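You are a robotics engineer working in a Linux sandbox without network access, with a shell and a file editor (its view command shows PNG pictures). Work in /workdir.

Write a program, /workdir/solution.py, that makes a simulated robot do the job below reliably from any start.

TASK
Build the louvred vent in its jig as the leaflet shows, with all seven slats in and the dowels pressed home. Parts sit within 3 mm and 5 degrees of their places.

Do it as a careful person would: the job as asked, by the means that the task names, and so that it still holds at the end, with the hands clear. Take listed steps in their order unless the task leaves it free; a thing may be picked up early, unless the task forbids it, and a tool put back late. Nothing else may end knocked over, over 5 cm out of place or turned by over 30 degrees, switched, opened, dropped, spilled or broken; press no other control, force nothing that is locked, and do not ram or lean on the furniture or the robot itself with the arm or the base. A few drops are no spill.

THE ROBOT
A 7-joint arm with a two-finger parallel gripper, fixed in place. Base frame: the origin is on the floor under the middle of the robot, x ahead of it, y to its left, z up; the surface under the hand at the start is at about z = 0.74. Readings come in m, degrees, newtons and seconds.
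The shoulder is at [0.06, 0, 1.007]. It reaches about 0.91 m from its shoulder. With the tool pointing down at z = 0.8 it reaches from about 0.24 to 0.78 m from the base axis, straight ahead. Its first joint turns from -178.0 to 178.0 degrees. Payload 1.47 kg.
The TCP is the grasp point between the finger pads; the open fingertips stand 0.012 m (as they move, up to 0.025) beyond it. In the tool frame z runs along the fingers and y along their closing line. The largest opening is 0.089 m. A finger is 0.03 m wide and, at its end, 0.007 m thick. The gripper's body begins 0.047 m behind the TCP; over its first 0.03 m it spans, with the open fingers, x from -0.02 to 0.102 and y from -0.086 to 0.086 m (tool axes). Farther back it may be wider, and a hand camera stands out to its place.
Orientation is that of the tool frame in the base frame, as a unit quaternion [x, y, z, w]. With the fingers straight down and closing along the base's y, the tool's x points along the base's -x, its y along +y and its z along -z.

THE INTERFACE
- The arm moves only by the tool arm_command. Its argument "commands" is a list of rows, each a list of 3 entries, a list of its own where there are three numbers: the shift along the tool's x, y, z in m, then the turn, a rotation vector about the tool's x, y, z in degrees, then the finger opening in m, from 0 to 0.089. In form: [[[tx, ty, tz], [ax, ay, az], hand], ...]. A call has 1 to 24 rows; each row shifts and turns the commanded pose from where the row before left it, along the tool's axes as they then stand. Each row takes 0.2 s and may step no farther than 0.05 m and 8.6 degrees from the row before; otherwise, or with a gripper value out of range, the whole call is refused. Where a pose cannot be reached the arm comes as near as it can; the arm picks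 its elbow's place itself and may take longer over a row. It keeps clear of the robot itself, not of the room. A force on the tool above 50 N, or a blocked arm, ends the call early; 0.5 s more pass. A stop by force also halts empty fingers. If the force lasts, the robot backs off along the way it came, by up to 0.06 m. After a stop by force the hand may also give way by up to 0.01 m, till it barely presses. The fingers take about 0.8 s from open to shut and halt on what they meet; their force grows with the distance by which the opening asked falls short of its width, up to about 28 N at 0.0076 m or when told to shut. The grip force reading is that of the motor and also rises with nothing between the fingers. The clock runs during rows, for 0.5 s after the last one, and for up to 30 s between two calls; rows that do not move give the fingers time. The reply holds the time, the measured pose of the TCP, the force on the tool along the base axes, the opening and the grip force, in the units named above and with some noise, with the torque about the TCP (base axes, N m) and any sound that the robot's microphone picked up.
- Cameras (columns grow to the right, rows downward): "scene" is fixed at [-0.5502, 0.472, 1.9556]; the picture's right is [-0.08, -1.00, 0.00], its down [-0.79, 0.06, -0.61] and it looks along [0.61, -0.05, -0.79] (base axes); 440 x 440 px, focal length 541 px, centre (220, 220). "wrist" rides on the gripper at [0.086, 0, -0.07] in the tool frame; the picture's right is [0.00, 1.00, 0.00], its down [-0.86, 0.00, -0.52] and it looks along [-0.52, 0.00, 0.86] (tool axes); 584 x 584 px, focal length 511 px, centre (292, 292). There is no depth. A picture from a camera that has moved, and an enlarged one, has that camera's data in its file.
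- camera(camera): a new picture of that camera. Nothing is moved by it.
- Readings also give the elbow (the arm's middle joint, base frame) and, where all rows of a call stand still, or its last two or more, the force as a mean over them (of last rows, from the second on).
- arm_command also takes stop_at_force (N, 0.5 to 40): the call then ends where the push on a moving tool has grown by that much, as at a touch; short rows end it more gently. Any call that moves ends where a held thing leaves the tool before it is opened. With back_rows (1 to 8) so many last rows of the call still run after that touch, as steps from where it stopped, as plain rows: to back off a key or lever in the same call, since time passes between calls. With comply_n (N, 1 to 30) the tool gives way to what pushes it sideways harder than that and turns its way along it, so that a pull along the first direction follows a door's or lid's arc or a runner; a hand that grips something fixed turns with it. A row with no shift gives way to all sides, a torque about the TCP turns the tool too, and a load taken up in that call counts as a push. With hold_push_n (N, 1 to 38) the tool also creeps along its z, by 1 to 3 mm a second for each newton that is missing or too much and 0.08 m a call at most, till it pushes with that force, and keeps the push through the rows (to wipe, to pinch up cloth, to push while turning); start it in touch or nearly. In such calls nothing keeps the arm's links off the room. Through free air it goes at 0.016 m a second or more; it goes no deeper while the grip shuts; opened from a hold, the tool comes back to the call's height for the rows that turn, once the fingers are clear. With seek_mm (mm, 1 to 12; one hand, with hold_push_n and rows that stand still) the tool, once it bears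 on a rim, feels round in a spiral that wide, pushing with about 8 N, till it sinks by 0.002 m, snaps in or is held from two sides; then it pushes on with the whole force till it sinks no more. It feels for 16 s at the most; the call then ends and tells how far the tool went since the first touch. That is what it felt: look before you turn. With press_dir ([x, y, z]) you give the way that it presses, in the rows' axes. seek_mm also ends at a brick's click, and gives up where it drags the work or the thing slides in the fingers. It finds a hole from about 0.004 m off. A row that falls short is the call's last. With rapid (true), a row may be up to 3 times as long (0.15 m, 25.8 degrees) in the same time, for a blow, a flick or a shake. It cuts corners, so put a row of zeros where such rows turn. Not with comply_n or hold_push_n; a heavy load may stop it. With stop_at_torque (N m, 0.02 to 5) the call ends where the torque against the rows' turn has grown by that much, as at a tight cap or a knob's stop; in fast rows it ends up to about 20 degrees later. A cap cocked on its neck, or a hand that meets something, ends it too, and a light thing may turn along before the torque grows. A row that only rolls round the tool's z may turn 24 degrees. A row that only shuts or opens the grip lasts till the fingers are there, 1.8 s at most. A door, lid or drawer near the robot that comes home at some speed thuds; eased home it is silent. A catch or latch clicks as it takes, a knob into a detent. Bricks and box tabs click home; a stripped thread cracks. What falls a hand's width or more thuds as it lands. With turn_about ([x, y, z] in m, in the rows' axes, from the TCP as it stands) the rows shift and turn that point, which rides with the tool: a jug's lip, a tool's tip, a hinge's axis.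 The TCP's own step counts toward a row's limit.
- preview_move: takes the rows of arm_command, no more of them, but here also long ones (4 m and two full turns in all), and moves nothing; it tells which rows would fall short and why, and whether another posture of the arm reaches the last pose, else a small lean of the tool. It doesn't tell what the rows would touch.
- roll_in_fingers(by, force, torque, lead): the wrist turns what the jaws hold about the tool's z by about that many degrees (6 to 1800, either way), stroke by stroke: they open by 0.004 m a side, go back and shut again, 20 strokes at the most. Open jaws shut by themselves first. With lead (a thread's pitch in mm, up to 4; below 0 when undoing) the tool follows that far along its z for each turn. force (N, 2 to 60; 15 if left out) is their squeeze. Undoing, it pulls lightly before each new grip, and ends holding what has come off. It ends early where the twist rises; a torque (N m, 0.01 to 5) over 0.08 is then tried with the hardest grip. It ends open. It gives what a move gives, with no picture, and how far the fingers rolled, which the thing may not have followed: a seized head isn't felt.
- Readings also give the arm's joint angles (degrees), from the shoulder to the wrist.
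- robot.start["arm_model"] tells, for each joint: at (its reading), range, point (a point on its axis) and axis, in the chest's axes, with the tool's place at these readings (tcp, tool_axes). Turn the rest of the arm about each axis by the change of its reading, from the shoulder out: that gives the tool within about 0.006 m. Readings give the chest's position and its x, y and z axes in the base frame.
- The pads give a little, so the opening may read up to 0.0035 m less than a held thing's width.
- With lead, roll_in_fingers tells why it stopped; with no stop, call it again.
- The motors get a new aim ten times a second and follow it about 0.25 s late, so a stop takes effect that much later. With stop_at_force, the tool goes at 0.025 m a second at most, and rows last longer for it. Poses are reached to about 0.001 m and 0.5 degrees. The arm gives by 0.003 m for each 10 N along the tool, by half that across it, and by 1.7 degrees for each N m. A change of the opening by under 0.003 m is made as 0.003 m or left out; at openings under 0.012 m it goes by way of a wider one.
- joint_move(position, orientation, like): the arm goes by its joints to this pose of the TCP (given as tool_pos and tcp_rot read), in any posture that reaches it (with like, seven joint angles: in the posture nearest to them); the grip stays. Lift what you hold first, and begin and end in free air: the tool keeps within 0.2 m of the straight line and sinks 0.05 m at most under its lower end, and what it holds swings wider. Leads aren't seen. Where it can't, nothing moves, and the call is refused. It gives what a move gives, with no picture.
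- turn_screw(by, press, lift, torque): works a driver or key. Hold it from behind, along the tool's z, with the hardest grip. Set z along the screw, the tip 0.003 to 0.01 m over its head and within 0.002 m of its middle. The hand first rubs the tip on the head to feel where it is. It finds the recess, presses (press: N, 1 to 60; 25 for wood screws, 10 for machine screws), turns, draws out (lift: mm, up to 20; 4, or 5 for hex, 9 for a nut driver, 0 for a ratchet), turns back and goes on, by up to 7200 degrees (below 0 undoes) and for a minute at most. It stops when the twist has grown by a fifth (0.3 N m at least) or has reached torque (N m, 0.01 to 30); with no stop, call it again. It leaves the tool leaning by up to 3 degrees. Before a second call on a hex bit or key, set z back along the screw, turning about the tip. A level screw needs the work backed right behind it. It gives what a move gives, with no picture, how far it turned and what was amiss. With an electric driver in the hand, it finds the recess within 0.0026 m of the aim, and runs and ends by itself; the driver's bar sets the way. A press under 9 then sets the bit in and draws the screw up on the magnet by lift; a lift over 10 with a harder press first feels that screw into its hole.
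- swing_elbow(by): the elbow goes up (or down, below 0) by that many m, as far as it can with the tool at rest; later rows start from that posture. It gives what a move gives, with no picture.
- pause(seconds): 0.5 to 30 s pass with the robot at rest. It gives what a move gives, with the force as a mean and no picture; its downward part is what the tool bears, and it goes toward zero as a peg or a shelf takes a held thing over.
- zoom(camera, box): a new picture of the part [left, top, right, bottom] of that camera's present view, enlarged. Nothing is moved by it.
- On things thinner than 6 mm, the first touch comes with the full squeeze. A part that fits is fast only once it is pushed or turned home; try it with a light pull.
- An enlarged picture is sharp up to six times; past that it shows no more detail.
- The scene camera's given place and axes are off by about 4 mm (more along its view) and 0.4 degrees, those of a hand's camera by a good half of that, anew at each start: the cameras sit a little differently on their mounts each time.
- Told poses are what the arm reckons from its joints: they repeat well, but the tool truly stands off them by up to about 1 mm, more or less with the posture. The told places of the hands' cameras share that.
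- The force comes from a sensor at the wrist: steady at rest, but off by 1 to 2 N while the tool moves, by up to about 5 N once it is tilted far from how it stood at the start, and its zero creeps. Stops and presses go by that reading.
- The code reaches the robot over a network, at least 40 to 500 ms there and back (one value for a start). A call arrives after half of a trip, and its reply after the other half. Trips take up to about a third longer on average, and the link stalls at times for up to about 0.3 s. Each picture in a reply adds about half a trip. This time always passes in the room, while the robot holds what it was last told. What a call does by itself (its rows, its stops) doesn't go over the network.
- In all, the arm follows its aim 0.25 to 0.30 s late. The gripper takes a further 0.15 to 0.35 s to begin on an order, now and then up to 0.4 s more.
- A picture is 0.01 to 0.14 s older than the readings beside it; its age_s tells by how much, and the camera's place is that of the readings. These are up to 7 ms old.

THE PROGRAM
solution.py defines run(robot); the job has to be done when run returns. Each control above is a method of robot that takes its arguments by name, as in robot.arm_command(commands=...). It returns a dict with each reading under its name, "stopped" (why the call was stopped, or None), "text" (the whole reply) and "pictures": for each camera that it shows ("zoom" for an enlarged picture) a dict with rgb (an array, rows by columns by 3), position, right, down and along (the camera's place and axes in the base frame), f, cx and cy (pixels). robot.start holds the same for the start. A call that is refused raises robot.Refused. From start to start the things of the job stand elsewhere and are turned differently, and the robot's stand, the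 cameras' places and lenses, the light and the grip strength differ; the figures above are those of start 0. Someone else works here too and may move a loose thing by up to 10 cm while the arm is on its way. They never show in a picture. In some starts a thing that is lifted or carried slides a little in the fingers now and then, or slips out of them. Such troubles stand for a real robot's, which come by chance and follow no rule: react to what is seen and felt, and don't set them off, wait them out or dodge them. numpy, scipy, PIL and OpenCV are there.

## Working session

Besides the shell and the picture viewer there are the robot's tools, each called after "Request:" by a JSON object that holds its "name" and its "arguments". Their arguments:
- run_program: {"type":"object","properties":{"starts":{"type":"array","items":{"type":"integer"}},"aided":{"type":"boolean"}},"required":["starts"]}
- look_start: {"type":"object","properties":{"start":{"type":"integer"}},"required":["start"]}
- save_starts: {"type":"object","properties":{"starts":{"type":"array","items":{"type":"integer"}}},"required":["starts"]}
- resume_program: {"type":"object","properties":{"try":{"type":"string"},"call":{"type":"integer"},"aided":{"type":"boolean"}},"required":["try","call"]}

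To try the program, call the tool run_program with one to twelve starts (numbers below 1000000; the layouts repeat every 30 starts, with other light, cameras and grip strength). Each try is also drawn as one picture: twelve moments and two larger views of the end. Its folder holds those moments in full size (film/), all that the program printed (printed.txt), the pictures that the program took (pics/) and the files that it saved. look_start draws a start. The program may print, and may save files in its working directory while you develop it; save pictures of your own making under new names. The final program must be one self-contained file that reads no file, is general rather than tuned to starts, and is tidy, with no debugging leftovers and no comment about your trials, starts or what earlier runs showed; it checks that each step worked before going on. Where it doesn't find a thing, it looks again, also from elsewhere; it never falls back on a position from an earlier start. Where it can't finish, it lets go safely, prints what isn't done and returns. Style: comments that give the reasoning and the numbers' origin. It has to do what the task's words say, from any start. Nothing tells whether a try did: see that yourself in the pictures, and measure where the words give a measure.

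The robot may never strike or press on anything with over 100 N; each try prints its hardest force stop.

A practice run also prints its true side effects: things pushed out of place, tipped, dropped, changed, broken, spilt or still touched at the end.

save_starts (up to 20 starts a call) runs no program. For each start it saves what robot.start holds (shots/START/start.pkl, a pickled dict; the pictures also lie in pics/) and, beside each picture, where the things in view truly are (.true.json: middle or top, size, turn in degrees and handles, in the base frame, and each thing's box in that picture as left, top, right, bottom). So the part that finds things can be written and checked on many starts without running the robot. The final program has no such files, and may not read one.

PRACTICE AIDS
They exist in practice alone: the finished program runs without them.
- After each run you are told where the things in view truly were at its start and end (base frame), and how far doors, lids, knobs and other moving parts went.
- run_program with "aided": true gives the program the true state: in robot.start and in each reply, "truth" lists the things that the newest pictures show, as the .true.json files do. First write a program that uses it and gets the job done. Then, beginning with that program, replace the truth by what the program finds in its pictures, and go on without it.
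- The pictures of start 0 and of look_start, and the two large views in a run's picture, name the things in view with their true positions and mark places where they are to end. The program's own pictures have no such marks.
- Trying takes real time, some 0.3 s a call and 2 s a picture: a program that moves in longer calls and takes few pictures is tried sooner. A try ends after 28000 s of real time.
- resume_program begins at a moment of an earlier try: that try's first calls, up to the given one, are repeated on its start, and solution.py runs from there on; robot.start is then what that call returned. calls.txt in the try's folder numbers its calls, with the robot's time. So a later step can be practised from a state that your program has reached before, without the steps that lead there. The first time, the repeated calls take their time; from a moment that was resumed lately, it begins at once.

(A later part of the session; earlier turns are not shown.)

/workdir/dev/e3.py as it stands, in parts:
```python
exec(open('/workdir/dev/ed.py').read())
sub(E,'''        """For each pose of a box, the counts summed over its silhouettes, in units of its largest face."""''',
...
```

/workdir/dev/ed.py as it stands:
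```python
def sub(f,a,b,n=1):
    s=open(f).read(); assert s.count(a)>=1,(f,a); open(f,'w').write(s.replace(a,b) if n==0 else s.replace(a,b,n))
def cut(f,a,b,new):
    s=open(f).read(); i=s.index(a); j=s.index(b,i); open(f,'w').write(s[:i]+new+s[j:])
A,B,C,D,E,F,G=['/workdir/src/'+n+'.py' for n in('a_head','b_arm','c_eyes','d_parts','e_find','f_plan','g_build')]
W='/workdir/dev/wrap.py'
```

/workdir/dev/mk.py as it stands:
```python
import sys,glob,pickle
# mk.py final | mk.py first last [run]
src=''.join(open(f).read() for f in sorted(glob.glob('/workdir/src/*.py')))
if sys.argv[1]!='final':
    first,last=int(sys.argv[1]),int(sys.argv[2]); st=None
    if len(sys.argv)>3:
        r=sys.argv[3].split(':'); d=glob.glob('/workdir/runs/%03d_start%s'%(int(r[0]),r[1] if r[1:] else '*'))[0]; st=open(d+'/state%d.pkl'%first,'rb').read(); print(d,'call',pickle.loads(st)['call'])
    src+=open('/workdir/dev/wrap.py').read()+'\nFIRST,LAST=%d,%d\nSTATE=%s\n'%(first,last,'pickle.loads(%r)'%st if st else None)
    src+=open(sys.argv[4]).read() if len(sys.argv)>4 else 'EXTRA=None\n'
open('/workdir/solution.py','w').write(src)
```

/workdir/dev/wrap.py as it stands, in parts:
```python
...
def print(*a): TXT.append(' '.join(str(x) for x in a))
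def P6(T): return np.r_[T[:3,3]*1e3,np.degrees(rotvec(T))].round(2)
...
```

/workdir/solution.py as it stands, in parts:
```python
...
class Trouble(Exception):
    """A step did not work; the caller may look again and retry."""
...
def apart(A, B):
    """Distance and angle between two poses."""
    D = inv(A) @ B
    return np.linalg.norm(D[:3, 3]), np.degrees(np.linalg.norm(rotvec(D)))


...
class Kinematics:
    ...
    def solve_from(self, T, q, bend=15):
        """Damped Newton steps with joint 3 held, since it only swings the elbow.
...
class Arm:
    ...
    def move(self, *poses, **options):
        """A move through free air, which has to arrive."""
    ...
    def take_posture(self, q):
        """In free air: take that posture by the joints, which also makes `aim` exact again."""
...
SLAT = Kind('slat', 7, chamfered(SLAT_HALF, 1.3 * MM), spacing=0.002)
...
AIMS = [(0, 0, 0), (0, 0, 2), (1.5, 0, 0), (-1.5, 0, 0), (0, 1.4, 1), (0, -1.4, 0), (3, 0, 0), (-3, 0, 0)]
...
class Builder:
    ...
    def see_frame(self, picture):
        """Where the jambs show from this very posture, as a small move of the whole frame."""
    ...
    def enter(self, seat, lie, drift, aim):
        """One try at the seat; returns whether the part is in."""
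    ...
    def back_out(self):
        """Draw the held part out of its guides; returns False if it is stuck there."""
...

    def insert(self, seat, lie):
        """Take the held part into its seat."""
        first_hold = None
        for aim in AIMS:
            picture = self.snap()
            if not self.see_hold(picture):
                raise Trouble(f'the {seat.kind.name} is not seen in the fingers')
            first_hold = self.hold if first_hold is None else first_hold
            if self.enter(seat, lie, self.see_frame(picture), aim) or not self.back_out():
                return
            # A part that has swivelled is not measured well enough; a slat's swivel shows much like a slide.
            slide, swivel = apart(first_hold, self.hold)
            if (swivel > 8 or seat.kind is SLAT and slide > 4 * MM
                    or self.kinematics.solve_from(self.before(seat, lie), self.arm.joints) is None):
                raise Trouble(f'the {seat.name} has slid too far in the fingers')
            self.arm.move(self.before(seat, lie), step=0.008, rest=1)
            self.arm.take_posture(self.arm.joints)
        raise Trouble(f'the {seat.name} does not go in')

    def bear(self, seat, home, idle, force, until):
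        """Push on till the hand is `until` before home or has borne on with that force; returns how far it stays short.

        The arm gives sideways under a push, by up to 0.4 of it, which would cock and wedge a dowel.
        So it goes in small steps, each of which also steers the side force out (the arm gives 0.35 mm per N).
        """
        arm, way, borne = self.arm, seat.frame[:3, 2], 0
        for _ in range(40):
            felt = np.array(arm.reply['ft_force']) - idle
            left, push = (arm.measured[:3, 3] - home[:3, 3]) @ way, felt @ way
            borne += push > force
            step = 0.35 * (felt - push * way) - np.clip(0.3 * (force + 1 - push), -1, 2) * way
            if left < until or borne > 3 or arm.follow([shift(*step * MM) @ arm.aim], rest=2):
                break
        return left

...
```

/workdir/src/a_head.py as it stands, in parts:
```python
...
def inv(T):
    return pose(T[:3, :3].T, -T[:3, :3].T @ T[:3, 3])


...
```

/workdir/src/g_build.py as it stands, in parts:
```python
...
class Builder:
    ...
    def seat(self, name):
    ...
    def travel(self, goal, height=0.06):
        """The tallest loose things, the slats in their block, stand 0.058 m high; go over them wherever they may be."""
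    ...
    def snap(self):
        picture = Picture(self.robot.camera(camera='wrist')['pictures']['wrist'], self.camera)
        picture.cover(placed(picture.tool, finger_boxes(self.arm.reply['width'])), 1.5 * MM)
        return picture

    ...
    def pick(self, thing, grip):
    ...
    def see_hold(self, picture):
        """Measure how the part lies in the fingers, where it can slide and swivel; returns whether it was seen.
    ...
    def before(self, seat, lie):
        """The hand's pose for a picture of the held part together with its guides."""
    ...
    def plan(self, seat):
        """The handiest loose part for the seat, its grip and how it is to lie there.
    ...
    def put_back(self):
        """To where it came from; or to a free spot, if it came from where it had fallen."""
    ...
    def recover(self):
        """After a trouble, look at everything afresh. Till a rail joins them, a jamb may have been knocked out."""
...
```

```bash
cd /workdir && grep -v "see_part\|^$\|look_into\|frame \[\|  call" runs/039_start94/log.txt | cut -c1-150 | head -36
```

```text
STEP 9 slat 6 call 245 t 526.9 real 0
    at [592.4 250.1 877.1 142.6] q [  15   38    4   78   17   78 -130] off [-0.09  0.29 -0.06]
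  picked slat grip [ -2.59   0.    38.28 176.39   0.    35.89] cost 0.46 w 0.0072
    at [325.7 358.8 856.6 -61.4] q [  46   -2   17  148  -95   35 -158] off [ 0.34 -0.16  0.07]
    hold pic 1 True [-0.2  -0.28  0.18 -0.08]
    fit see_frame pic 1 d [-0.63  0.09 -0.32  0.    0.    0.1 ] share 0.98 n 186
   ST 0.5 dF [-0.1 -0.4  0.1] dM [ 0.05 -0.02 -0.02] w 0.0068
   ST 1 dF [-0.2 -0.  -0.3] dM [-0.01 -0.03 -0.  ] w 0.0068
   ST 1.5 dF [-0.1  0.1 -0.2] dM [-0.01  0.    0.  ] w 0.0068
   ST 2 dF [ 0.4 -0.7  0.5] dM [0.01 0.01 0.01] w 0.0068
   ST 2.5 dF [ 1.2 -1.6  1.1] dM [-0.13 -0.03  0.13] w 0.0068
   ST 3 dF [ 0.9 -0.6  1.3] dM [-0.01  0.03  0.02] w 0.0068
   ST 3.5 dF [ 0.4 -1.6  1.6] dM [-0.08  0.08  0.1 ] w 0.0068
   ST 4 dF [-0.  -1.1  0.1] dM [-0.02  0.03 -0.04] w 0.0072
   ST 4.5 dF [-0.4 -2.1  0.1] dM [-0.1   0.03 -0.03] w 0.0072
   ST 5 dF [ 0.3 -1.4  0. ] dM [-0.06 -0.06 -0.03] w 0.0072
    hold pic 2 True [ 0.02 -0.01 -0.09 -0.  ]
    seat error 29.4 0.8 0.2
  entered True aim (0, 0, 0) drift [0.6  0.48 0.03 0.07]
    at [302.6 405.3 973.5 135.1] q [ 45  -1  11 117   7  63 -82] off [ 0.1  -0.17 -0.48]
    fit see_seated pic 3 d [-0.    0.    0.48  0.   -0.02  0.  ] share 1.00 n 70
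  checked, left 0.5
END call 276 t 579.9 real 72
```

```bash
cd /workdir && cat > dev/x_slat.py <<'E'
def EXTRA(b):
    arm=b.arm; seat=b.seat('slat 6'); fol=arm.follow
    def follow(poses,**k):
        r=fol(poses,**k)
        if sys._getframe(2).f_code.co_name=='pick': print('   P',sys._getframe(1).f_code.co_name,arm.reply['ft_force'],arm.reply['torque'],(P6(inv(arm.aim)@arm.measured)))
        return r
    arm.follow=follow
    for i in range(12):
        b.tried=[]
        try:
            thing,grip,lie=b.plan(seat); b.pick(thing,grip); h=b.hold
            print('LIFT'); b.see_hold(b.snap()); b.hold=h
            b.travel(b.before(seat,lie)); print('THERE'); b.see_hold(b.snap())
            b.put_back()
        except Trouble as t: print('Trouble',t); b.recover()
    raise SystemError('stop')
E
python dev/mk.py 9 10 36:94 dev/x_slat.py
```

```text
/workdir/runs/036_start94 call 245
```

Request:
{"name": "resume_program", "arguments": {"try": "036_start94", "call": 245}}

```text
start 94: the program ran to its end; ended at 1018 s after 233 calls; force stops 0; side effects: none; picture: runs/040_start94/film.png
truly, at the start (base frame, m): jamb middle [0.217, 0.429, 0.763], turned -138.0 degrees; end rail middle [0.413, 0.074, 0.763], turned 44.0 degrees; cover strip middle [0.099, 0.558, 0.747], turned 46.0 degrees; jamb middle [0.214, 0.517, 0.763], turned -128.0 degrees; end rail middle [0.503, 0.043, 0.763], turned 43.0 degrees; cover strip middle [0.189, 0.741, 0.747], turned 47.0 degrees; slat middle [0.608, 0.277, 0.773], turned -37.0 degrees; slat middle [0.591, 0.251, 0.773], turned -37.0 degrees; slat middle [0.569, 0.229, 0.773], turned -37.0 degrees; slat middle [0.552, 0.203, 0.773], turned -37.0 degrees; slat middle [0.535, 0.177, 0.773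], turned -37.0 degrees; slat middle [0.513, 0.155, 0.773], turned -37.0 degrees; slat middle [0.496, 0.129, 0.773], turned -37.0 degrees; dowel middle [0.698, 0.405, 0.745], turned -32.0 degrees; dowel middle [0.698, 0.324, 0.745], turned 92.0 degrees; dowel middle [0.395, 0.155, 0.745], turned 80.0 degrees
truly, at the end (base frame, m): jamb middle [0.288, 0.418, 0.775], turned -135.0 degrees; end rail middle [0.254, 0.268, 0.775], turned 45.0 degrees; cover strip middle [0.099, 0.558, 0.747], turned 46.0 degrees; jamb middle [0.405, 0.303, 0.775], turned -135.0 degrees; end rail middle [0.439, 0.453, 0.775], turned 45.0 degrees; cover strip middle [0.189, 0.741, 0.747], turned 47.0 degrees; slat middle [0.606, 0.276, 0.773], turned -37.0 degrees; slat middle [0.594, 0.246, 0.773], turned -36.0 degrees; slat middle [0.369, 0.382, 0.777], turned 135.0 degrees; slat middle [0.346, 0.361, 0.777], turned 135.0 degrees; slat middle [0.324, 0.339, 0.777], turned 135.0 degrees; slat middle [0.303, 0.316, 0.777], turned 135.0 degrees; slat middle [0.281, 0.294, 0.777], turned 135.0 degrees; dowel middle [0.698, 0.405, 0.745], turned -32.0 degrees; dowel middle [0.698, 0.324, 0.745], turned 92.0 degrees; dowel middle [0.395, 0.155, 0.745], turned 80.0 degrees
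TRA(b)
              ~~~~~^^^
  File "solution.py", line 2332, in EXTRA
    raise SystemError('stop')
SystemError: stop
```

```bash
cd /workdir && python - <<'E'
import re
out=''
for l in open('runs/040_start94/log.txt'):
    l=l.strip()
    if 'see_part' in l: print(out); out='sp '+l.split('[')[1][:12]
    if l.startswith('P set_f'): last=l.split('set_fingers')[1].split('] [')[:2]
    if l.startswith('picked'): out+=' closed '+'|'.join(last)
    if l.startswith('hold'): out+=' H'+l.split('True')[-1]
    if 'Trouble' in l: out+=l
print(out)
E
```

```text
sp -0.76 -0.76  closed  [-0.1, -0.2, 0.5|0.05, -0.06, -0.03 H [-0.13 -0.25 -0.11  0.04] H [-0.33 -0.27  0.23 -0.09]
sp -0.32  0.65  closed  [-0.1, 0.0, 0.7|0.01, -0.05, -0.02 H [ 0.35 -0.34  0.1   0.01] H [ 0.3  -0.32  0.23 -0.06]
sp 0.1  0.83 0. closed  [0.4, 0.3, 0.6|-0.02, -0.01, 0.0 H [-0.02 -0.31 -0.05  0.05] H [-0.12 -0.3   0.29 -0.07]
sp 0.03 0.5  0. closed  [0.2, -0.3, 0.4|0.04, 0.0, -0.02 H [ 0.18 -0.42 -0.25  0.12] H [ 0.02 -0.36  0.08  0.03]
sp -0.23  0.58  closed  [0.7, -0.1, 0.3|0.04, 0.07, -0.01 H [ 0.01 -0.28  0.06  0.01] H [-0.11 -0.28  0.39 -0.11]
sp -0.08  0.89  closed  [0.6, -0.5, 0.1|0.11, 0.06, -0.03 H [ 0.23 -0.32 -0.25  0.1 ] H [ 0.09 -0.33  0.03 -0.04]
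sp  1.06  1.16  closed  [0.9, -0.2, 0.2|0.06, 0.09, 0.0 H [-0.25 -0.26 -0.21  0.06] H [-0.38 -0.28  0.13 -0.06]
sp -0.1   0.38  closed  [0.9, -0.2, 0.3|0.05, 0.07, -0.01 H [ 0.19 -0.25  0.18 -0.03] H [ 0.08 -0.28  0.4  -0.14]
sp  0.37  0.64  closed  [0.8, 0.1, 0.3|0.03, 0.06, 0.01 H [-0.06 -0.31 -0.33  0.13] H [-0.18 -0.3   0.1  -0.04]
sp 0.19 0.43 0. closed  [0.7, 0.1, 0.5|0.01, 0.05, 0.01 H [ 0.03 -0.27 -0.19  0.06] H [-0.48 -0.52 -2.    0.41]
sp  1.91  1.05  closed  [0.9, -0.1, 0.6|0.05, 0.08, 0.0 H [-0.09 -0.26 -0.25  0.08] H [-0.2  -0.28  0.05 -0.04]
sp -0.03  0.41  closed  [0.6, 0.0, 0.6|0.02, 0.05, 0.0 H [ 0.03 -0.35  0.06  0.02] H [-0.59 -0.35 -3.19  0.64]
```

```bash
cd /workdir && cat > /tmp/e4.py <<'E'
exec(open('/workdir/dev/ed.py').read())
cut(G,"    def insert(self, seat, lie):","    def bear(",'''    def insert(self, seat, lie):
        """Take the held part into its seat.

        A part that has swivelled far in the fingers is not measured well enough and has to be picked anew.
        That goes for any slat that has missed, as its thin edge hardly shows a swivel.
        """
        hold = self.hold
        for aim in AIMS:
            picture = self.snap()
            if not self.see_hold(picture):
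                raise Trouble(f'the {seat.kind.name} is not seen in the fingers')
            if self.enter(seat, lie, self.see_frame(picture), aim) or not self.back_out():
                return
            if (seat.kind is SLAT or apart(hold, self.hold)[1] > 10
                    or self.kinematics.solve_from(self.before(seat, lie), self.arm.joints) is None):
                break
            self.arm.move(self.before(seat, lie), step=0.008, rest=1)
            self.arm.take_posture(self.arm.joints)
        raise Trouble(f'the {seat.name} does not go in')

''')
E
python /tmp/e4.py; python dev/mk.py 0 17; python -m py_compile solution.py; cp -r src src_bak41
```

```text
(no output)
```

Request:
{"name": "run_program", "arguments": {"starts": [91,102,103,104,105,106,107,108,120,121,123,124]}}

```text
start 91: the program ran to its end; ended at 1482 s after 764 calls; force stops 0; side effects: none; picture: runs/041_start91/film.png
truly, at the start (base frame, m): jamb middle [0.18, 0.566, 0.763], turned -137.0 degrees; end rail middle [0.36, 0.195, 0.763], turned -120.0 degrees; cover strip middle [0.15, 0.747, 0.747], turned 51.0 degrees; jamb middle [0.128, 0.605, 0.763], turned -131.0 degrees; end rail middle [0.414, 0.216, 0.763], turned 46.0 degrees; cover strip middle [-0.053, 0.763, 0.747], turned -169.0 degrees; slat middle [0.598, 0.36, 0.773], turned -55.0 degrees; slat middle [0.574, 0.341, 0.773], turned -55.0 degrees; slat middle [0.546, 0.326, 0.773], turned -55.0 degrees; slat middle [0.522, 0.307, 0.773], turned -55.0 degrees; slat middle [0.497, 0.287, 0.773], turned -55.0 degrees; slat middle [0.47, 0.273, 0.773], turned -55.0 degrees; slat middle [0.446, 0.253, 0.773], turned -55.0 degrees; dowel middle [0.651, 0.157, 0.745], turned -13.0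 degrees; dowel middle [0.503, 0.134, 0.745], turned -84.0 degrees; dowel middle [0.446, 0.412, 0.745], turned -2.0 degrees
truly, at the end (base frame, m): jamb middle [0.253, 0.525, 0.775], turned -135.0 degrees; end rail middle [0.219, 0.374, 0.775], turned -135.0 degrees; cover strip middle [0.25, 0.527, 0.805], turned 45.0 degrees; jamb middle [0.37, 0.409, 0.775], turned -135.0 degrees; end rail middle [0.404, 0.559, 0.775], turned 45.0 degrees; cover strip middle [0.372, 0.407, 0.805], turned -135.0 degrees; slat middle [0.377, 0.532, 0.777], turned 135.0 degrees; slat middle [0.355, 0.51, 0.777], turned 135.0 degrees; slat middle [0.333, 0.488, 0.777], turned 135.0 degrees; slat middle [0.311, 0.467, 0.777], turned 135.0 degrees; slat middle [0.289, 0.444, 0.777], turned 135.0 degrees; slat middle [0.267, 0.423, 0.777], turned 135.0 degrees; slat middle [0.245, 0.401, 0.777], turned 135.0 degrees; dowel middle [0.446, 0.481, 0.797], turned 37.0 degrees; dowel middle [0.298, 0.332, 0.797], turned -141.0 degrees; dowel middle [0.176, 0.453, 0.797], turned 42.0 degrees
Trouble: the part slipped out of the fingers.; Trouble: the slat 3 does not go in.; END call 764 t 1481.5 real 1907

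start 102: the program ran to its end; ended at 1111 s after 550 calls; force stops 0; side effects: none; picture: runs/041_start102/film.png
truly, at the start (base frame, m): jamb middle [0.407, 0.156, 0.763], turned 177.0 degrees; end rail middle [0.305, -0.228, 0.763], turned 8.0 degrees; cover strip middle [0.564, 0.335, 0.747], turned 179.0 degrees; jamb middle [0.453, 0.256, 0.763], turned -178.0 degrees; end rail middle [0.354, -0.194, 0.763], turned -1.0 degrees; cover strip middle [0.576, 0.44, 0.747], turned -4.0 degrees; slat middle [0.603, -0.215, 0.773], turned -87.0 degrees; slat middle [0.572, -0.219, 0.773], turned -87.0 degrees; slat middle [0.541, -0.216, 0.773], turned -87.0 degrees; slat middle [0.51, -0.22, 0.773], turned -87.0 degrees; slat middle [0.48, -0.223, 0.773], turned -87.0 degrees; slat middle [0.448, -0.221, 0.773], turned -87.0 degrees; slat middle [0.418, -0.224, 0.773], turned -87.0 degrees; dowel middle [0.363, -0.416, 0.745], turned -141.0 degrees; dowel middle [0.26, -0.259, 0.745], turned 166.0 degrees; dowel middle [0.581, -0.421, 0.745], turned 13.0 degrees
truly, at the end (base frame, m): jamb middle [0.451, 0.092, 0.775], turned 180.0 degrees; end rail middle [0.319, 0.01, 0.775], turned 0.0 degrees; cover strip middle [0.451, 0.095, 0.805], turned 180.0 degrees; jamb middle [0.45, -0.073, 0.775], turned 180.0 degrees; end rail middle [0.581, 0.01, 0.775], turned 0.0 degrees; cover strip middle [0.45, -0.076, 0.805], turned 180.0 degrees; slat middle [0.543, 0.009, 0.777], turned 90.0 degrees; slat middle [0.512, 0.009, 0.777], turned 90.0 degrees; slat middle [0.481, 0.01, 0.777], turned 90.0 degrees; slat middle [0.45, 0.01, 0.777], turned 90.0 degrees; slat middle [0.419, 0.01, 0.777], turned 90.0 degrees; slat middle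 [0.388, 0.01, 0.777], turned 90.0 degrees; slat middle [0.357, 0.01, 0.777], turned 90.0 degrees; dowel middle [0.555, -0.076, 0.797], turned -10.0 degrees; dowel middle [0.346, 0.096, 0.797], turned -174.0 degrees; dowel middle [0.345, -0.076, 0.797], turned -1.0 degrees
END call 550 t 1110.2 real 1491

start 103: the program ran to its end; ended at 1097 s after 574 calls; force stops 0; side effects: none; picture: runs/041_start103/film.png
truly, at the start (base frame, m): jamb middle [0.209, 0.52, 0.763], turned -138.0 degrees; end rail middle [0.409, 0.129, 0.763], turned 54.0 degrees; cover strip middle [0.117, 0.661, 0.747], turned 46.0 degrees; jamb middle [0.15, 0.613, 0.763], turned -132.0 degrees; end rail middle [0.381, 0.254, 0.763], turned 136.0 degrees; cover strip middle [0.145, 0.812, 0.747], turned 38.0 degrees; slat middle [0.628, 0.367, 0.773], turned -43.0 degrees; slat middle [0.608, 0.343, 0.773], turned -43.0 degrees; slat middle [0.584, 0.323, 0.773], turned -43.0 degrees; slat middle [0.565, 0.299, 0.773], turned -43.0 degrees; slat middle [0.545, 0.275, 0.773], turned -43.0 degrees; slat middle [0.521, 0.255, 0.773], turned -43.0 degrees; slat middle [0.502, 0.23, 0.773], turned -43.0 degrees; dowel middle [0.596, 0.468, 0.745], turned -101.0 degrees; dowel middle [0.722, 0.258, 0.745], turned 143.0 degrees; dowel middle [0.548, 0.079, 0.745], turned -128.0 degrees
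truly, at the end (base frame, m): jamb middle [0.289, 0.49, 0.775], turned -135.0 degrees; end rail middle [0.254, 0.339, 0.775], turned 45.0 degrees; cover strip middle [0.286, 0.492, 0.805], turned 45.0 degrees; jamb middle [0.405, 0.373, 0.775], turned -135.0 degrees; end rail middle [0.44, 0.524, 0.775], turned -135.0 degrees; cover strip middle [0.408, 0.371, 0.805], turned 45.0 degrees; slat middle [0.412, 0.498, 0.777], turned 135.0 degrees; slat middle [0.39, 0.475, 0.777], turned 135.0 degrees; slat middle [0.369, 0.453, 0.777], turned 135.0 degrees; slat middle [0.347, 0.431, 0.777], turned 135.0 degrees; slat middle [0.325, 0.41, 0.777], turned 135.0 degrees; slat middle [0.303, 0.387, 0.777], turned 135.0 degrees; slat middle [0.281, 0.365, 0.777], turned 135.0 degrees; dowel middle [0.482, 0.445, 0.797], turned -135.0 degrees; dowel middle [0.36, 0.567, 0.797], turned -132.0 degrees; dowel middle [0.212, 0.418, 0.797], turned 43.0 degrees
END call 574 t 1096.3 real 1496

start 104: the program ran to its end; ended at 1402 s after 657 calls; force stops 0; side effects: none; picture: runs/041_start104/film.png
truly, at the start (base frame, m): jamb middle [0.193, 0.584, 0.763], turned -154.0 degrees; end rail middle [0.28, 0.256, 0.763], turned 131.0 degrees; cover strip middle [0.048, 0.664, 0.747], turned -132.0 degrees; jamb middle [0.171, 0.702, 0.763], turned -135.0 degrees; end rail middle [0.459, 0.504, 0.763], turned 48.0 degrees; cover strip middle [-0.011, 0.761, 0.747], turned -135.0 degrees; slat middle [0.563, 0.346, 0.773], turned -46.0 degrees; slat middle [0.542, 0.323, 0.773], turned -46.0 degrees; slat middle [0.517, 0.304, 0.773], turned -46.0 degrees; slat middle [0.497, 0.281, 0.773], turned -46.0 degrees; slat middle [0.476, 0.258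, 0.773], turned -46.0 degrees; slat middle [0.451, 0.239, 0.773], turned -46.0 degrees; slat middle [0.43, 0.216, 0.773], turned -46.0 degrees; dowel middle [0.447, 0.393, 0.745], turned 146.0 degrees; dowel middle [0.388, 0.176, 0.745], turned -147.0 degrees; dowel middle [0.686, 0.321, 0.745], turned 159.0 degrees
truly, at the end (base frame, m): jamb middle [0.217, 0.49, 0.775], turned -135.0 degrees; end rail middle [0.369, 0.524, 0.775], turned -135.0 degrees; cover strip middle [0.215, 0.492, 0.805], turned -135.0 degrees; end rail middle [0.184, 0.338, 0.775], turned 45.0 degrees; cover strip middle [0.337, 0.372, 0.805], turned 45.0 degrees; slat middle [0.341, 0.498, 0.777], turned 135.0 degrees; slat middle [0.319, 0.476, 0.777], turned 135.0 degrees; slat middle [0.298, 0.453, 0.777], turned 135.0 degrees; slat middle [0.276, 0.431, 0.777], turned 135.0 degrees; slat middle [0.254, 0.409, 0.777], turned 135.0 degrees; slat middle [0.232, 0.388, 0.777], turned 135.0 degrees; slat middle [0.21, 0.366, 0.777], turned 135.0 degrees; dowel middle [0.411, 0.445, 0.797], turned -136.0 degrees; dowel middle [0.289, 0.566, 0.797], turned -126.0 degrees; dowel middle [0.263, 0.297, 0.797], turned 45.0 degrees; dowel middle [0.141, 0.418, 0.797], turned 49.0 degrees
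Trouble: the part slipped out of the fingers.; Trouble: the far rail does not go in.; END call 657 t 1401.1 real 1859

start 105: the program ran to its end; ended at 1410 s after 672 calls; force stops 0; side effects: none; picture: runs/041_start105/film.png
truly, at the start (base frame, m): jamb middle [0.479, 0.43, 0.763], turned 8.0 degrees; end rail middle [0.403, -0.202, 0.763], turned -179.0 degrees; cover strip middle [0.5, 0.585, 0.747], turned 1.0 degrees; jamb middle [0.476, 0.529, 0.763], turned 177.0 degrees; end rail middle [0.392, 0.019, 0.763], turned 18.0 degrees; cover strip middle [0.558, 0.695, 0.747], turned 174.0 degrees; slat middle [0.647, 0.068, 0.773], turned -81.0 degrees; slat middle [0.617, 0.06, 0.773], turned -81.0 degrees; slat middle [0.586, 0.059, 0.773], turned -81.0 degrees; slat middle [0.556, 0.052, 0.773], turned -81.0 degrees; slat middle [0.525, 0.045, 0.773], turned -81.0 degrees; slat middle [0.494, 0.044, 0.773], turned -81.0 degrees; slat middle [0.464, 0.037, 0.773], turned -81.0 degrees; dowel middle [0.332, 0.128, 0.745], turned -136.0 degrees; dowel middle [0.737, 0.004, 0.745], turned 136.0 degrees; dowel middle [0.741, -0.1, 0.745], turned 107.0 degrees
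truly, at the end (base frame, m): jamb middle [0.5, 0.342, 0.775], turned -180.0 degrees; end rail middle [0.631, 0.26, 0.775], turned -180.0 degrees; cover strip middle [0.499, 0.346, 0.805], turned 0.0 degrees; jamb middle [0.5, 0.178, 0.775], turned 180.0 degrees; end rail middle [0.369, 0.26, 0.775], turned 0.0 degrees; cover strip middle [0.5, 0.175, 0.805], turned 180.0 degrees; slat middle [0.593, 0.261, 0.777], turned 90.0 degrees; slat middle [0.562, 0.26, 0.777], turned 90.0 degrees; slat middle [0.531, 0.26, 0.777], turned 90.0 degrees; slat middle [0.5, 0.26, 0.777], turned 90.0 degrees; slat middle [0.469, 0.26, 0.777], turned 90.0 degrees; slat middle [0.438, 0.26, 0.777], turned 90.0 degrees; slat middle [0.407, 0.26, 0.777], turned 90.0 degrees; dowel middle [0.395, 0.346, 0.797], turned -175.0 degrees; dowel middle [0.605, 0.346, 0.797], turned -144.0 degrees; dowel middle [0.395, 0.174, 0.797], turned -3.0 degrees
Trouble: the slat 5 does not go in.; END call 672 t 1408.9 real 1855

start 106: the program ran to its end; ended at 1227 s after 644 calls; force stops 0; side effects: none; picture: runs/041_start106/film.png
truly, at the start (base frame, m): jamb middle [0.406, 0.569, 0.763], turned 133.0 degrees; end rail middle [0.348, 0.135, 0.763], turned -141.0 degrees; cover strip middle [0.076, 0.686, 0.747], turned 36.0 degrees; jamb middle [0.105, 0.545, 0.763], turned -132.0 degrees; end rail middle [0.419, 0.146, 0.763], turned 46.0 degrees; cover strip middle [0.172, 0.514, 0.747], turned 50.0 degrees; slat middle [0.566, 0.361, 0.773], turned -44.0 degrees; slat middle [0.546, 0.338, 0.773], turned -44.0 degrees; slat middle [0.522, 0.318, 0.773], turned -44.0 degrees; slat middle [0.501, 0.294, 0.773], turned -44.0 degrees; slat middle [0.481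, 0.271, 0.773], turned -44.0 degrees; slat middle [0.457, 0.251, 0.773], turned -44.0 degrees; slat middle [0.437, 0.228, 0.773], turned -44.0 degrees; dowel middle [0.494, 0.005, 0.745], turned -68.0 degrees; dowel middle [0.789, 0.371, 0.745], turned 118.0 degrees; dowel middle [0.33, 0.225, 0.745], turned -148.0 degrees
truly, at the end (base frame, m): jamb middle [0.253, 0.454, 0.775], turned -135.0 degrees; end rail middle [0.219, 0.303, 0.775], turned -135.0 degrees; cover strip middle [0.372, 0.335, 0.805], turned -135.0 degrees; jamb middle [0.369, 0.338, 0.775], turned -135.0 degrees; end rail middle [0.404, 0.488, 0.775], turned 45.0 degrees; cover strip middle [0.251, 0.457, 0.805], turned 45.0 degrees; slat middle [0.377, 0.461, 0.777], turned 135.0 degrees; slat middle [0.355, 0.439, 0.777], turned 135.0 degrees; slat middle [0.333, 0.417, 0.777], turned 135.0 degrees; slat middle [0.312, 0.396, 0.777], turned 135.0 degrees; slat middle [0.29, 0.374, 0.777], turned 135.0 degrees; slat middle [0.268, 0.352, 0.777], turned 135.0 degrees; slat middle [0.245, 0.33, 0.777], turned 135.0 degrees; dowel middle [0.325, 0.531, 0.797], turned 37.0 degrees; dowel middle [0.446, 0.41, 0.797], turned -107.0 degrees; dowel middle [0.176, 0.383, 0.797], turned -128.0 degrees
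Trouble: the part slipped out of the fingers.; END call 644 t 1226.4 real 1662

start 107: the program ran to its end; ended at 1263 s after 608 calls; force stops 0; side effects: none; picture: runs/041_start107/film.png
truly, at the start (base frame, m): jamb middle [0.427, 0.349, 0.763], turned 176.0 degrees; end rail middle [0.296, -0.094, 0.763], turned 1.0 degrees; cover strip middle [0.535, 0.489, 0.747], turned -176.0 degrees; jamb middle [0.423, 0.415, 0.763], turned 179.0 degrees; end rail middle [0.351, -0.048, 0.763], turned -3.0 degrees; cover strip middle [0.566, 0.608, 0.747], turned -159.0 degrees; slat middle [0.595, -0.09, 0.773], turned -90.0 degrees; slat middle [0.564, -0.092, 0.773], turned -90.0 degrees; slat middle [0.533, -0.088, 0.773], turned -90.0 degrees; slat middle [0.502, -0.09, 0.773], turned -90.0 degrees; slat middle [0.471, -0.092, 0.773], turned -90.0 degrees; slat middle [0.44, -0.088, 0.773], turned -90.0 degrees; slat middle [0.409, -0.09, 0.773], turned -90.0 degrees; dowel middle [0.376, -0.21, 0.745], turned 158.0 degrees; dowel middle [0.67, -0.094, 0.745], turned -160.0 degrees; dowel middle [0.748, -0.101, 0.745], turned -106.0 degrees
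truly, at the end (base frame, m): jamb middle [0.451, 0.242, 0.775], turned -180.0 degrees; end rail middle [0.319, 0.159, 0.775], turned 180.0 degrees; cover strip middle [0.451, 0.245, 0.805], turned -180.0 degrees; jamb middle [0.451, 0.078, 0.775], turned -180.0 degrees; end rail middle [0.581, 0.16, 0.775], turned 0.0 degrees; cover strip middle [0.451, 0.074, 0.805], turned 0.0 degrees; slat middle [0.543, 0.159, 0.777], turned 90.0 degrees; slat middle [0.512, 0.159, 0.777], turned 90.0 degrees; slat middle [0.481, 0.159, 0.777], turned 90.0 degrees; slat middle [0.45, 0.159, 0.777], turned 90.0 degrees; slat middle [0.419, 0.159, 0.777], turned 90.0 degrees; slat middle [0.388, 0.159, 0.777], turned 90.0 degrees; slat middle [0.357, 0.159, 0.777], turned 90.0 degrees; dowel middle [0.556, 0.245, 0.797], turned -173.0 degrees; dowel middle [0.346, 0.245, 0.797], turned -173.0 degrees; dowel middle [0.346, 0.074, 0.797], turned -175.0 degrees
END call 608 t 1262.5 real 1709

start 108: the program ran to its end; ended at 1220 s after 574 calls; force stops 0; side effects: none; picture: runs/041_start108/film.png
truly, at the start (base frame, m): jamb middle [0.201, 0.46, 0.763], turned -126.0 degrees; end rail middle [0.415, 0.076, 0.763], turned 36.0 degrees; cover strip middle [0.117, 0.59, 0.747], turned 46.0 degrees; jamb middle [0.198, 0.575, 0.763], turned -131.0 degrees; end rail middle [0.454, 0.167, 0.763], turned 28.0 degrees; cover strip middle [0.069, 0.635, 0.747], turned 40.0 degrees; slat middle [0.628, 0.348, 0.773], turned -42.0 degrees; slat middle [0.609, 0.324, 0.773], turned -42.0 degrees; slat middle [0.585, 0.303, 0.773], turned -42.0 degrees; slat middle [0.566, 0.279, 0.773], turned -42.0 degrees; slat middle [0.546, 0.255, 0.773], turned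 -42.0 degrees; slat middle [0.523, 0.235, 0.773], turned -42.0 degrees; slat middle [0.503, 0.211, 0.773], turned -42.0 degrees; dowel middle [0.619, 0.148, 0.745], turned 17.0 degrees; dowel middle [0.759, 0.305, 0.745], turned 136.0 degrees; dowel middle [0.562, 0.091, 0.745], turned -84.0 degrees
truly, at the end (base frame, m): jamb middle [0.288, 0.419, 0.775], turned -135.0 degrees; end rail middle [0.254, 0.268, 0.775], turned 45.0 degrees; cover strip middle [0.286, 0.422, 0.805], turned 45.0 degrees; jamb middle [0.405, 0.303, 0.775], turned -135.0 degrees; end rail middle [0.439, 0.453, 0.775], turned 45.0 degrees; cover strip middle [0.407, 0.3, 0.805], turned 45.0 degrees; slat middle [0.412, 0.426, 0.777], turned 135.0 degrees; slat middle [0.391, 0.404, 0.777], turned 135.0 degrees; slat middle [0.369, 0.382, 0.777], turned 135.0 degrees; slat middle [0.347, 0.36, 0.777], turned 135.0 degrees; slat middle [0.325, 0.338, 0.777], turned 135.0 degrees; slat middle [0.302, 0.317, 0.777], turned 135.0 degrees; slat middle [0.281, 0.295, 0.777], turned 135.0 degrees; dowel middle [0.36, 0.496, 0.797], turned -131.0 degrees; dowel middle [0.333, 0.226, 0.797], turned 42.0 degrees; dowel middle [0.481, 0.374, 0.797], turned 51.0 degrees
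Trouble: the left jamb is not where it was.; END call 574 t 1219.3 real 1707

start 120: the program ran to its end; ended at 1403 s after 730 calls; force stops 0; side effects: none; picture: runs/041_start120/film.png
truly, at the start (base frame, m): jamb middle [0.227, 0.441, 0.763], turned -137.0 degrees; end rail middle [0.417, 0.106, 0.763], turned 55.0 degrees; cover strip middle [0.097, 0.594, 0.747], turned -137.0 degrees; jamb middle [0.265, 0.621, 0.763], turned 56.0 degrees; end rail middle [0.543, -0.032, 0.763], turned 167.0 degrees; cover strip middle [0.113, 0.751, 0.747], turned 45.0 degrees; slat middle [0.626, 0.286, 0.773], turned -45.0 degrees; slat middle [0.605, 0.263, 0.773], turned -45.0 degrees; slat middle [0.58, 0.244, 0.773], turned -45.0 degrees; slat middle [0.56, 0.221, 0.773], turned -45.0 degrees; slat middle [0.539, 0.197, 0.773], turned -45.0 degrees; slat middle [0.515, 0.178, 0.773], turned -45.0 degrees; slat middle [0.494, 0.155, 0.773], turned -45.0 degrees; dowel middle [0.696, 0.191, 0.745], turned -138.0 degrees; dowel middle [0.744, 0.023, 0.745], turned 51.0 degrees; slat block middle [0.56, 0.221, 0.752], turned -45.0 degrees
truly, at the end (base frame, m): jamb middle [0.289, 0.419, 0.775], turned -135.0 degrees; end rail middle [0.254, 0.268, 0.775], turned 45.0 degrees; cover strip middle [0.097, 0.594, 0.747], turned -137.0 degrees; jamb middle [0.404, 0.302, 0.775], turned -135.0 degrees; end rail middle [0.439, 0.453, 0.775], turned -135.0 degrees; cover strip middle [0.113, 0.751, 0.747], turned 45.0 degrees; slat middle [0.412, 0.426, 0.777], turned 135.0 degrees; slat middle [0.39, 0.404, 0.777], turned 135.0 degrees; slat middle [0.369, 0.382, 0.777], turned 135.0 degrees; slat middle [0.347, 0.36, 0.777],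 turned 135.0 degrees; slat middle [0.325, 0.338, 0.777], turned 135.0 degrees; slat middle [0.303, 0.316, 0.777], turned 135.0 degrees; slat middle [0.281, 0.294, 0.777], turned 135.0 degrees; dowel middle [0.357, 0.192, 0.745], turned 132.0 degrees; dowel middle [0.332, 0.225, 0.797], turned -145.0 degrees
Trouble: the dowel is not where it was.; Trouble: the dowel is not where it was.; Trouble: the dowel is not where it was.; Trouble: the dowel is not where it was.; Trouble: no grip takes the dowel from where it lies.; Trouble: no grip takes the dowel from where it lies.; Trouble: no grip takes the dowel from where it lies.; Trouble: no grip takes the dowel from where it lies.; Trouble: no grip takes the dowel from where it lies.; Trouble: no grip takes the dowel from where it lies.; Trouble: no grip takes the dowel from where it lies.; Trouble: no grip takes the dowel from where it lies.; Not

start 121: the program ran to its end; ended at 1245 s after 649 calls; force stops 0; side effects: none; picture: runs/041_start121/film.png
truly, at the start (base frame, m): jamb middle [0.18, 0.566, 0.763], turned -137.0 degrees; end rail middle [0.36, 0.195, 0.763], turned -120.0 degrees; cover strip middle [0.15, 0.747, 0.747], turned 51.0 degrees; jamb middle [0.128, 0.605, 0.763], turned -131.0 degrees; end rail middle [0.414, 0.216, 0.763], turned 46.0 degrees; cover strip middle [-0.053, 0.763, 0.747], turned -169.0 degrees; slat middle [0.598, 0.36, 0.773], turned -55.0 degrees; slat middle [0.574, 0.341, 0.773], turned -55.0 degrees; slat middle [0.546, 0.326, 0.773], turned -55.0 degrees; slat middle [0.522, 0.307, 0.773], turned -55.0 degrees; slat middle [0.497, 0.287, 0.773], turned -55.0 degrees; slat middle [0.47, 0.273, 0.773], turned -55.0 degrees; slat middle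 [0.446, 0.253, 0.773], turned -55.0 degrees; dowel middle [0.651, 0.157, 0.745], turned -13.0 degrees; dowel middle [0.503, 0.134, 0.745], turned -84.0 degrees; dowel middle [0.446, 0.412, 0.745], turned -2.0 degrees
truly, at the end (base frame, m): jamb middle [0.253, 0.524, 0.775], turned -135.0 degrees; end rail middle [0.219, 0.374, 0.775], turned -135.0 degrees; cover strip middle [0.25, 0.527, 0.805], turned 45.0 degrees; jamb middle [0.369, 0.409, 0.775], turned -135.0 degrees; end rail middle [0.404, 0.559, 0.775], turned 45.0 degrees; cover strip middle [0.372, 0.406, 0.805], turned -135.0 degrees; slat middle [0.377, 0.532, 0.777], turned 135.0 degrees; slat middle [0.355, 0.51, 0.777], turned 135.0 degrees; slat middle [0.333, 0.488, 0.777], turned 135.0 degrees; slat middle [0.311, 0.466, 0.777], turned 135.0 degrees; slat middle [0.289, 0.444, 0.777], turned 135.0 degrees; slat middle [0.267, 0.423, 0.777], turned 135.0 degrees; slat middle [0.245, 0.4, 0.777], turned 135.0 degrees; dowel middle [0.446, 0.48, 0.797], turned 61.0 degrees; dowel middle [0.297, 0.332, 0.797], turned -127.0 degrees; dowel middle [0.176, 0.453, 0.797], turned 52.0 degrees
Trouble: the fingers met something beside the cover strip.; END call 649 t 1245.0 real 1733

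start 123: the program ran to its end; ended at 1274 s after 585 calls; force stops 0; side effects: none; picture: runs/041_start123/film.png
truly, at the start (base frame, m): jamb middle [0.239, 0.486, 0.763], turned 38.0 degrees; end rail middle [0.405, 0.096, 0.763], turned -4.0 degrees; cover strip middle [0.176, 0.629, 0.747], turned 43.0 degrees; jamb middle [0.203, 0.553, 0.763], turned -131.0 degrees; end rail middle [0.54, 0.001, 0.763], turned 29.0 degrees; cover strip middle [0.029, 0.729, 0.747], turned 178.0 degrees; slat middle [0.632, 0.269, 0.773], turned -51.0 degrees; slat middle [0.609, 0.248, 0.773], turned -51.0 degrees; slat middle [0.583, 0.231, 0.773], turned -51.0 degrees; slat middle [0.56, 0.21, 0.773], turned -51.0 degrees; slat middle [0.537, 0.189, 0.773], turned -51.0 degrees; slat middle [0.511, 0.172, 0.773], turned -51.0 degrees; slat middle [0.488, 0.151, 0.773], turned -51.0 degrees; dowel middle [0.421, 0.248, 0.745], turned 157.0 degrees; dowel middle [0.669, 0.335, 0.745], turned 175.0 degrees; dowel middle [0.662, 0.022, 0.745], turned -172.0 degrees
truly, at the end (base frame, m): jamb middle [0.288, 0.419, 0.775], turned -135.0 degrees; end rail middle [0.254, 0.268, 0.775], turned 45.0 degrees; cover strip middle [0.286, 0.422, 0.805], turned 45.0 degrees; jamb middle [0.405, 0.303, 0.775], turned -135.0 degrees; end rail middle [0.439, 0.453, 0.775], turned 45.0 degrees; cover strip middle [0.408, 0.3, 0.805], turned 45.0 degrees; slat middle [0.413, 0.426, 0.777], turned 135.0 degrees; slat middle [0.39, 0.405, 0.777], turned 135.0 degrees; slat middle [0.368, 0.383, 0.777], turned 135.0 degrees; slat middle [0.347, 0.36, 0.777], turned 135.0 degrees; slat middle [0.325, 0.338, 0.777], turned 135.0 degrees; slat middle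 [0.303, 0.316, 0.777], turned 135.0 degrees; slat middle [0.281, 0.295, 0.777], turned 135.0 degrees; dowel middle [0.482, 0.375, 0.797], turned 48.0 degrees; dowel middle [0.333, 0.226, 0.797], turned -129.0 degrees; dowel middle [0.36, 0.496, 0.797], turned -127.0 degrees
END call 585 t 1272.9 real 1696

start 124: the program ran to its end; ended at 1006 s after 549 calls; force stops 0; side effects: none; picture: runs/041_start124/film.png
truly, at the start (base frame, m): jamb middle [0.217, 0.429, 0.763], turned -138.0 degrees; end rail middle [0.413, 0.074, 0.763], turned 44.0 degrees; cover strip middle [0.099, 0.558, 0.747], turned 46.0 degrees; jamb middle [0.214, 0.517, 0.763], turned -128.0 degrees; end rail middle [0.503, 0.043, 0.763], turned 43.0 degrees; cover strip middle [0.189, 0.741, 0.747], turned 47.0 degrees; slat middle [0.608, 0.277, 0.773], turned -37.0 degrees; slat middle [0.591, 0.251, 0.773], turned -37.0 degrees; slat middle [0.569, 0.229, 0.773], turned -37.0 degrees; slat middle [0.552, 0.203, 0.773], turned -37.0 degrees; slat middle [0.535, 0.177, 0.773], turned -37.0 degrees; slat middle [0.513, 0.155, 0.773], turned -37.0 degrees; slat middle [0.496, 0.129, 0.773], turned -37.0 degrees; dowel middle [0.698, 0.405, 0.745], turned -32.0 degrees; dowel middle [0.698, 0.324, 0.745], turned 92.0 degrees; dowel middle [0.395, 0.155, 0.745], turned 80.0 degrees
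truly, at the end (base frame, m): jamb middle [0.289, 0.419, 0.775], turned -135.0 degrees; end rail middle [0.254, 0.268, 0.775], turned 45.0 degrees; cover strip middle [0.287, 0.422, 0.805], turned 45.0 degrees; jamb middle [0.405, 0.303, 0.775], turned -135.0 degrees; end rail middle [0.439, 0.453, 0.775], turned 45.0 degrees; cover strip middle [0.407, 0.3, 0.805], turned -135.0 degrees; slat middle [0.413, 0.426, 0.777], turned 135.0 degrees; slat middle [0.39, 0.405, 0.777], turned 135.0 degrees; slat middle [0.369, 0.383, 0.777], turned 135.0 degrees; slat middle [0.347, 0.36, 0.777], turned 135.0 degrees; slat middle [0.325, 0.338, 0.777], turned 135.0 degrees; slat middle [0.303, 0.317, 0.777], turned 135.0 degrees; slat middle [0.281, 0.295, 0.777], turned 135.0 degrees; dowel middle [0.481, 0.374, 0.797], turned -131.0 degrees; dowel middle [0.333, 0.226, 0.797], turned 38.0 degrees; dowel middle [0.361, 0.496, 0.797], turned 41.0 degrees
END call 549 t 1005.9 real 1420
```

```bash
cd /workdir; n=$(grep -n "STEP 1[1-4]" runs/041_start120/log.txt | head -1 | cut -d: -f1); tail -n +$n runs/041_start120/log.txt | grep -v "^    at \|^    fit\|^    call\|frame \[\|bear\|pressed\|checked" | sed -e "s/('\(cover strip\|slat block\|dowel block\)'[^)]*),\?//g" | cut -c1-170 | head -60; grep -m1 STOCK runs/041_start120/log.txt | grep -o "('dowel[^)]*)"
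```

```text
STEP 11 near left dowel call 258 t 550.0 real 722
    SWING 4 [ 60.  50. -37.  92. -41.  44. 112.] [ 33.  43.   0.  89. -68.  61. 124.] [ 33.  43.   0.  89. -68.  60. 124.]
    close see_part pic 56 [ 0.77 -0.39  0.    0.    0.   -0.91]
  picked dowel grip [  18.71   -0.     22.31   -0.   -125.     -0.  ] cost 0.5 w 0.01
  entered True dowel [-0.22  1.2   6.74]
STEP 12 far left dowel call 318 t 644.1 real 858
    SWING 8 [ 54.  52. -55. 106. -48.  10. 108.] [ 11.  36.   0. 102. -91.  39. 125.] [ 11.  36.   0. 102. -91.  39. 125.]
    close see_part pic 59 [ 0.36 -0.31  0.    0.    0.   -1.01]
  picked dowel grip [  18.71   -0.     22.31   -0.   -125.     -0.  ] cost 0.5 w 0.01
  entered True dowel [-0.76  1.13  6.84]
    SWING 4 [ 17.  39.  52.  97. -34.  62. -55.] [ 59.  27.   0.  98.   0.  55. -76.] [ 59.  27.   0.  98.  -0.  55. -76.]
STEP 13 near right dowel call 387 t 747.9 real 1024
    close see_part pic 62 [ 0.07  0.1   0.    0.    0.   -1.24]
Trouble: the dowel is not where it was.
  recover call 390 w 0.0888 [365.5 183.1 830.7 -46.8] [ 28.  -8.   3. 151.   1.  37.  77.]
TAKE stock pic 64 ['dowel']
STOCK [    ('dowel', 357, 192, 745, 43), ('dowel', 516, 334, 745, 171)] [560.2 438.3 744.8  44.5]
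STEP 13 near right dowel call 413 t 793.7 real 1072
    close see_part pic 72 [-0.09  0.72  0.    0.    0.   -0.86]
Trouble: the dowel is not where it was.
  recover call 416 w 0.0888 [365.1 183.4 830.9 132.7] [  31.   -8.    0.  151.    0.   37. -102.]
TAKE stock pic 74 ['dowel']
STOCK [    ('dowel', 516, 334, 745, 168), ('dowel', 358, 192, 745, 42)] [560.4 438.4 744.8  44.5]
STEP 13 near right dowel call 440 t 847.1 real 1126
  stage axis 2 onward False 106
    SWING 2 [ 58.  29. -24. 104.  15.  51.  38.] [ 36.  27.   0. 104.   0.  49.  48.] [ 36.  27.   0. 104.  -0.  49.  48.]
    close see_part pic 82 [-0.49 -0.4   0.    0.    0.    0.98]
  picked dowel grip [ -0.   -0.   20.6   0.  180.    0. ] cost 0.0 w 0.01
  set down [160.4 428.9 745.3 134.9]
  stage axis 2 onward True 106
    close see_part pic 83 [ 0.29  1.17  0.    0.    0.   -0.13]
  picked dowel grip [  20.98   -0.     21.19   -0.   -120.     -0.  ] cost 0.0 w 0.01
  entered True dowel [-0.62 -0.23  6.27]
STEP 14 far right dowel call 509 t 969.8 real 1295
    close see_part pic 86 [ 0.01  0.04  0.    0.    0.   -0.35]
Trouble: the dowel is not where it was.
  recover call 511 w 0.0888 [365.2 183.  830.7 -47.8] [ 25.  -8.   6. 151.   2.  37.  78.]
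TAKE stock pic 88 ['dowel']
    leftovers 8 pics cover 0.98 (array([359.6, 191.4, 754.1,  40.8]), array([-0.23,  0.97, -0.04]))
    leftovers 12 pics cover 5.55 (array([357.6, 191.4, 745.7,  43.5]), array([ 0.  ,  1.  , -0.08]))
FALLEN dowel [(array([357.3, 191.5, 745.3,  42.1]), array([0., 0., 1.]))]
STOCK [    ('dowel', 357, 192, 745, 42)] [560.1 438.4 744.6  44.5]
STEP 14 far right dowel call 545 t 1043.0 real 1367
    close see_part pic 100 [-0.23  0.26  0.    0.    0.   -0.45]
Trouble: the dowel is not where it was.
  recover call 549 w 0.0888 [364.3 183.  830.5 132.2] [  34.   -8.   -3.  151.   -1.   37. -100.]
TAKE stock pic 102 ['dowel']
STOCK [    ('dowel', 358, 191, 745, 42)] [560.3 438.3 744.8  44.5]
STEP 14 far right dowel call 572 t 1100.1 real 1416
  stage axis 2 onward False 106
Trouble: no grip takes the dowel from where it lies.
  recover call 572 w 0.0888 [  18.   585.3 1086.5   93.8] [ 86.  -1.   8. 111.   0.  39.   0.]
TAKE stock pic 111 ['dowel']
STOCK [    ('dowel', 358, 192, 745, 43)] [560.4 438.2 744.7  44.5]
STEP 14 far right dowel call 593 t 1140.2 real 1460
  stage axis 2 onward False 106
Trouble: no grip takes the dowel from where it lies.
  recover call 593 w 0.0888 [ 571.3   78.9 1086.4    8.8] [ 18. -15.  -9. 125.  -4.  39.   3.]
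TAKE stock pic 120 ['dowel']
STOCK [    ('dowel', 358, 192, 745, 43)] [559.9 438.6 745.   44.5]
('dowel block', 644, 99, 750, 45)
('dowel', 697, 191, 745, 132)
('dowel', 744, 23, 745, 142)
('dowel', 516, 334, 745, 168)
('dowel', 358, 191, 745, 43)
```

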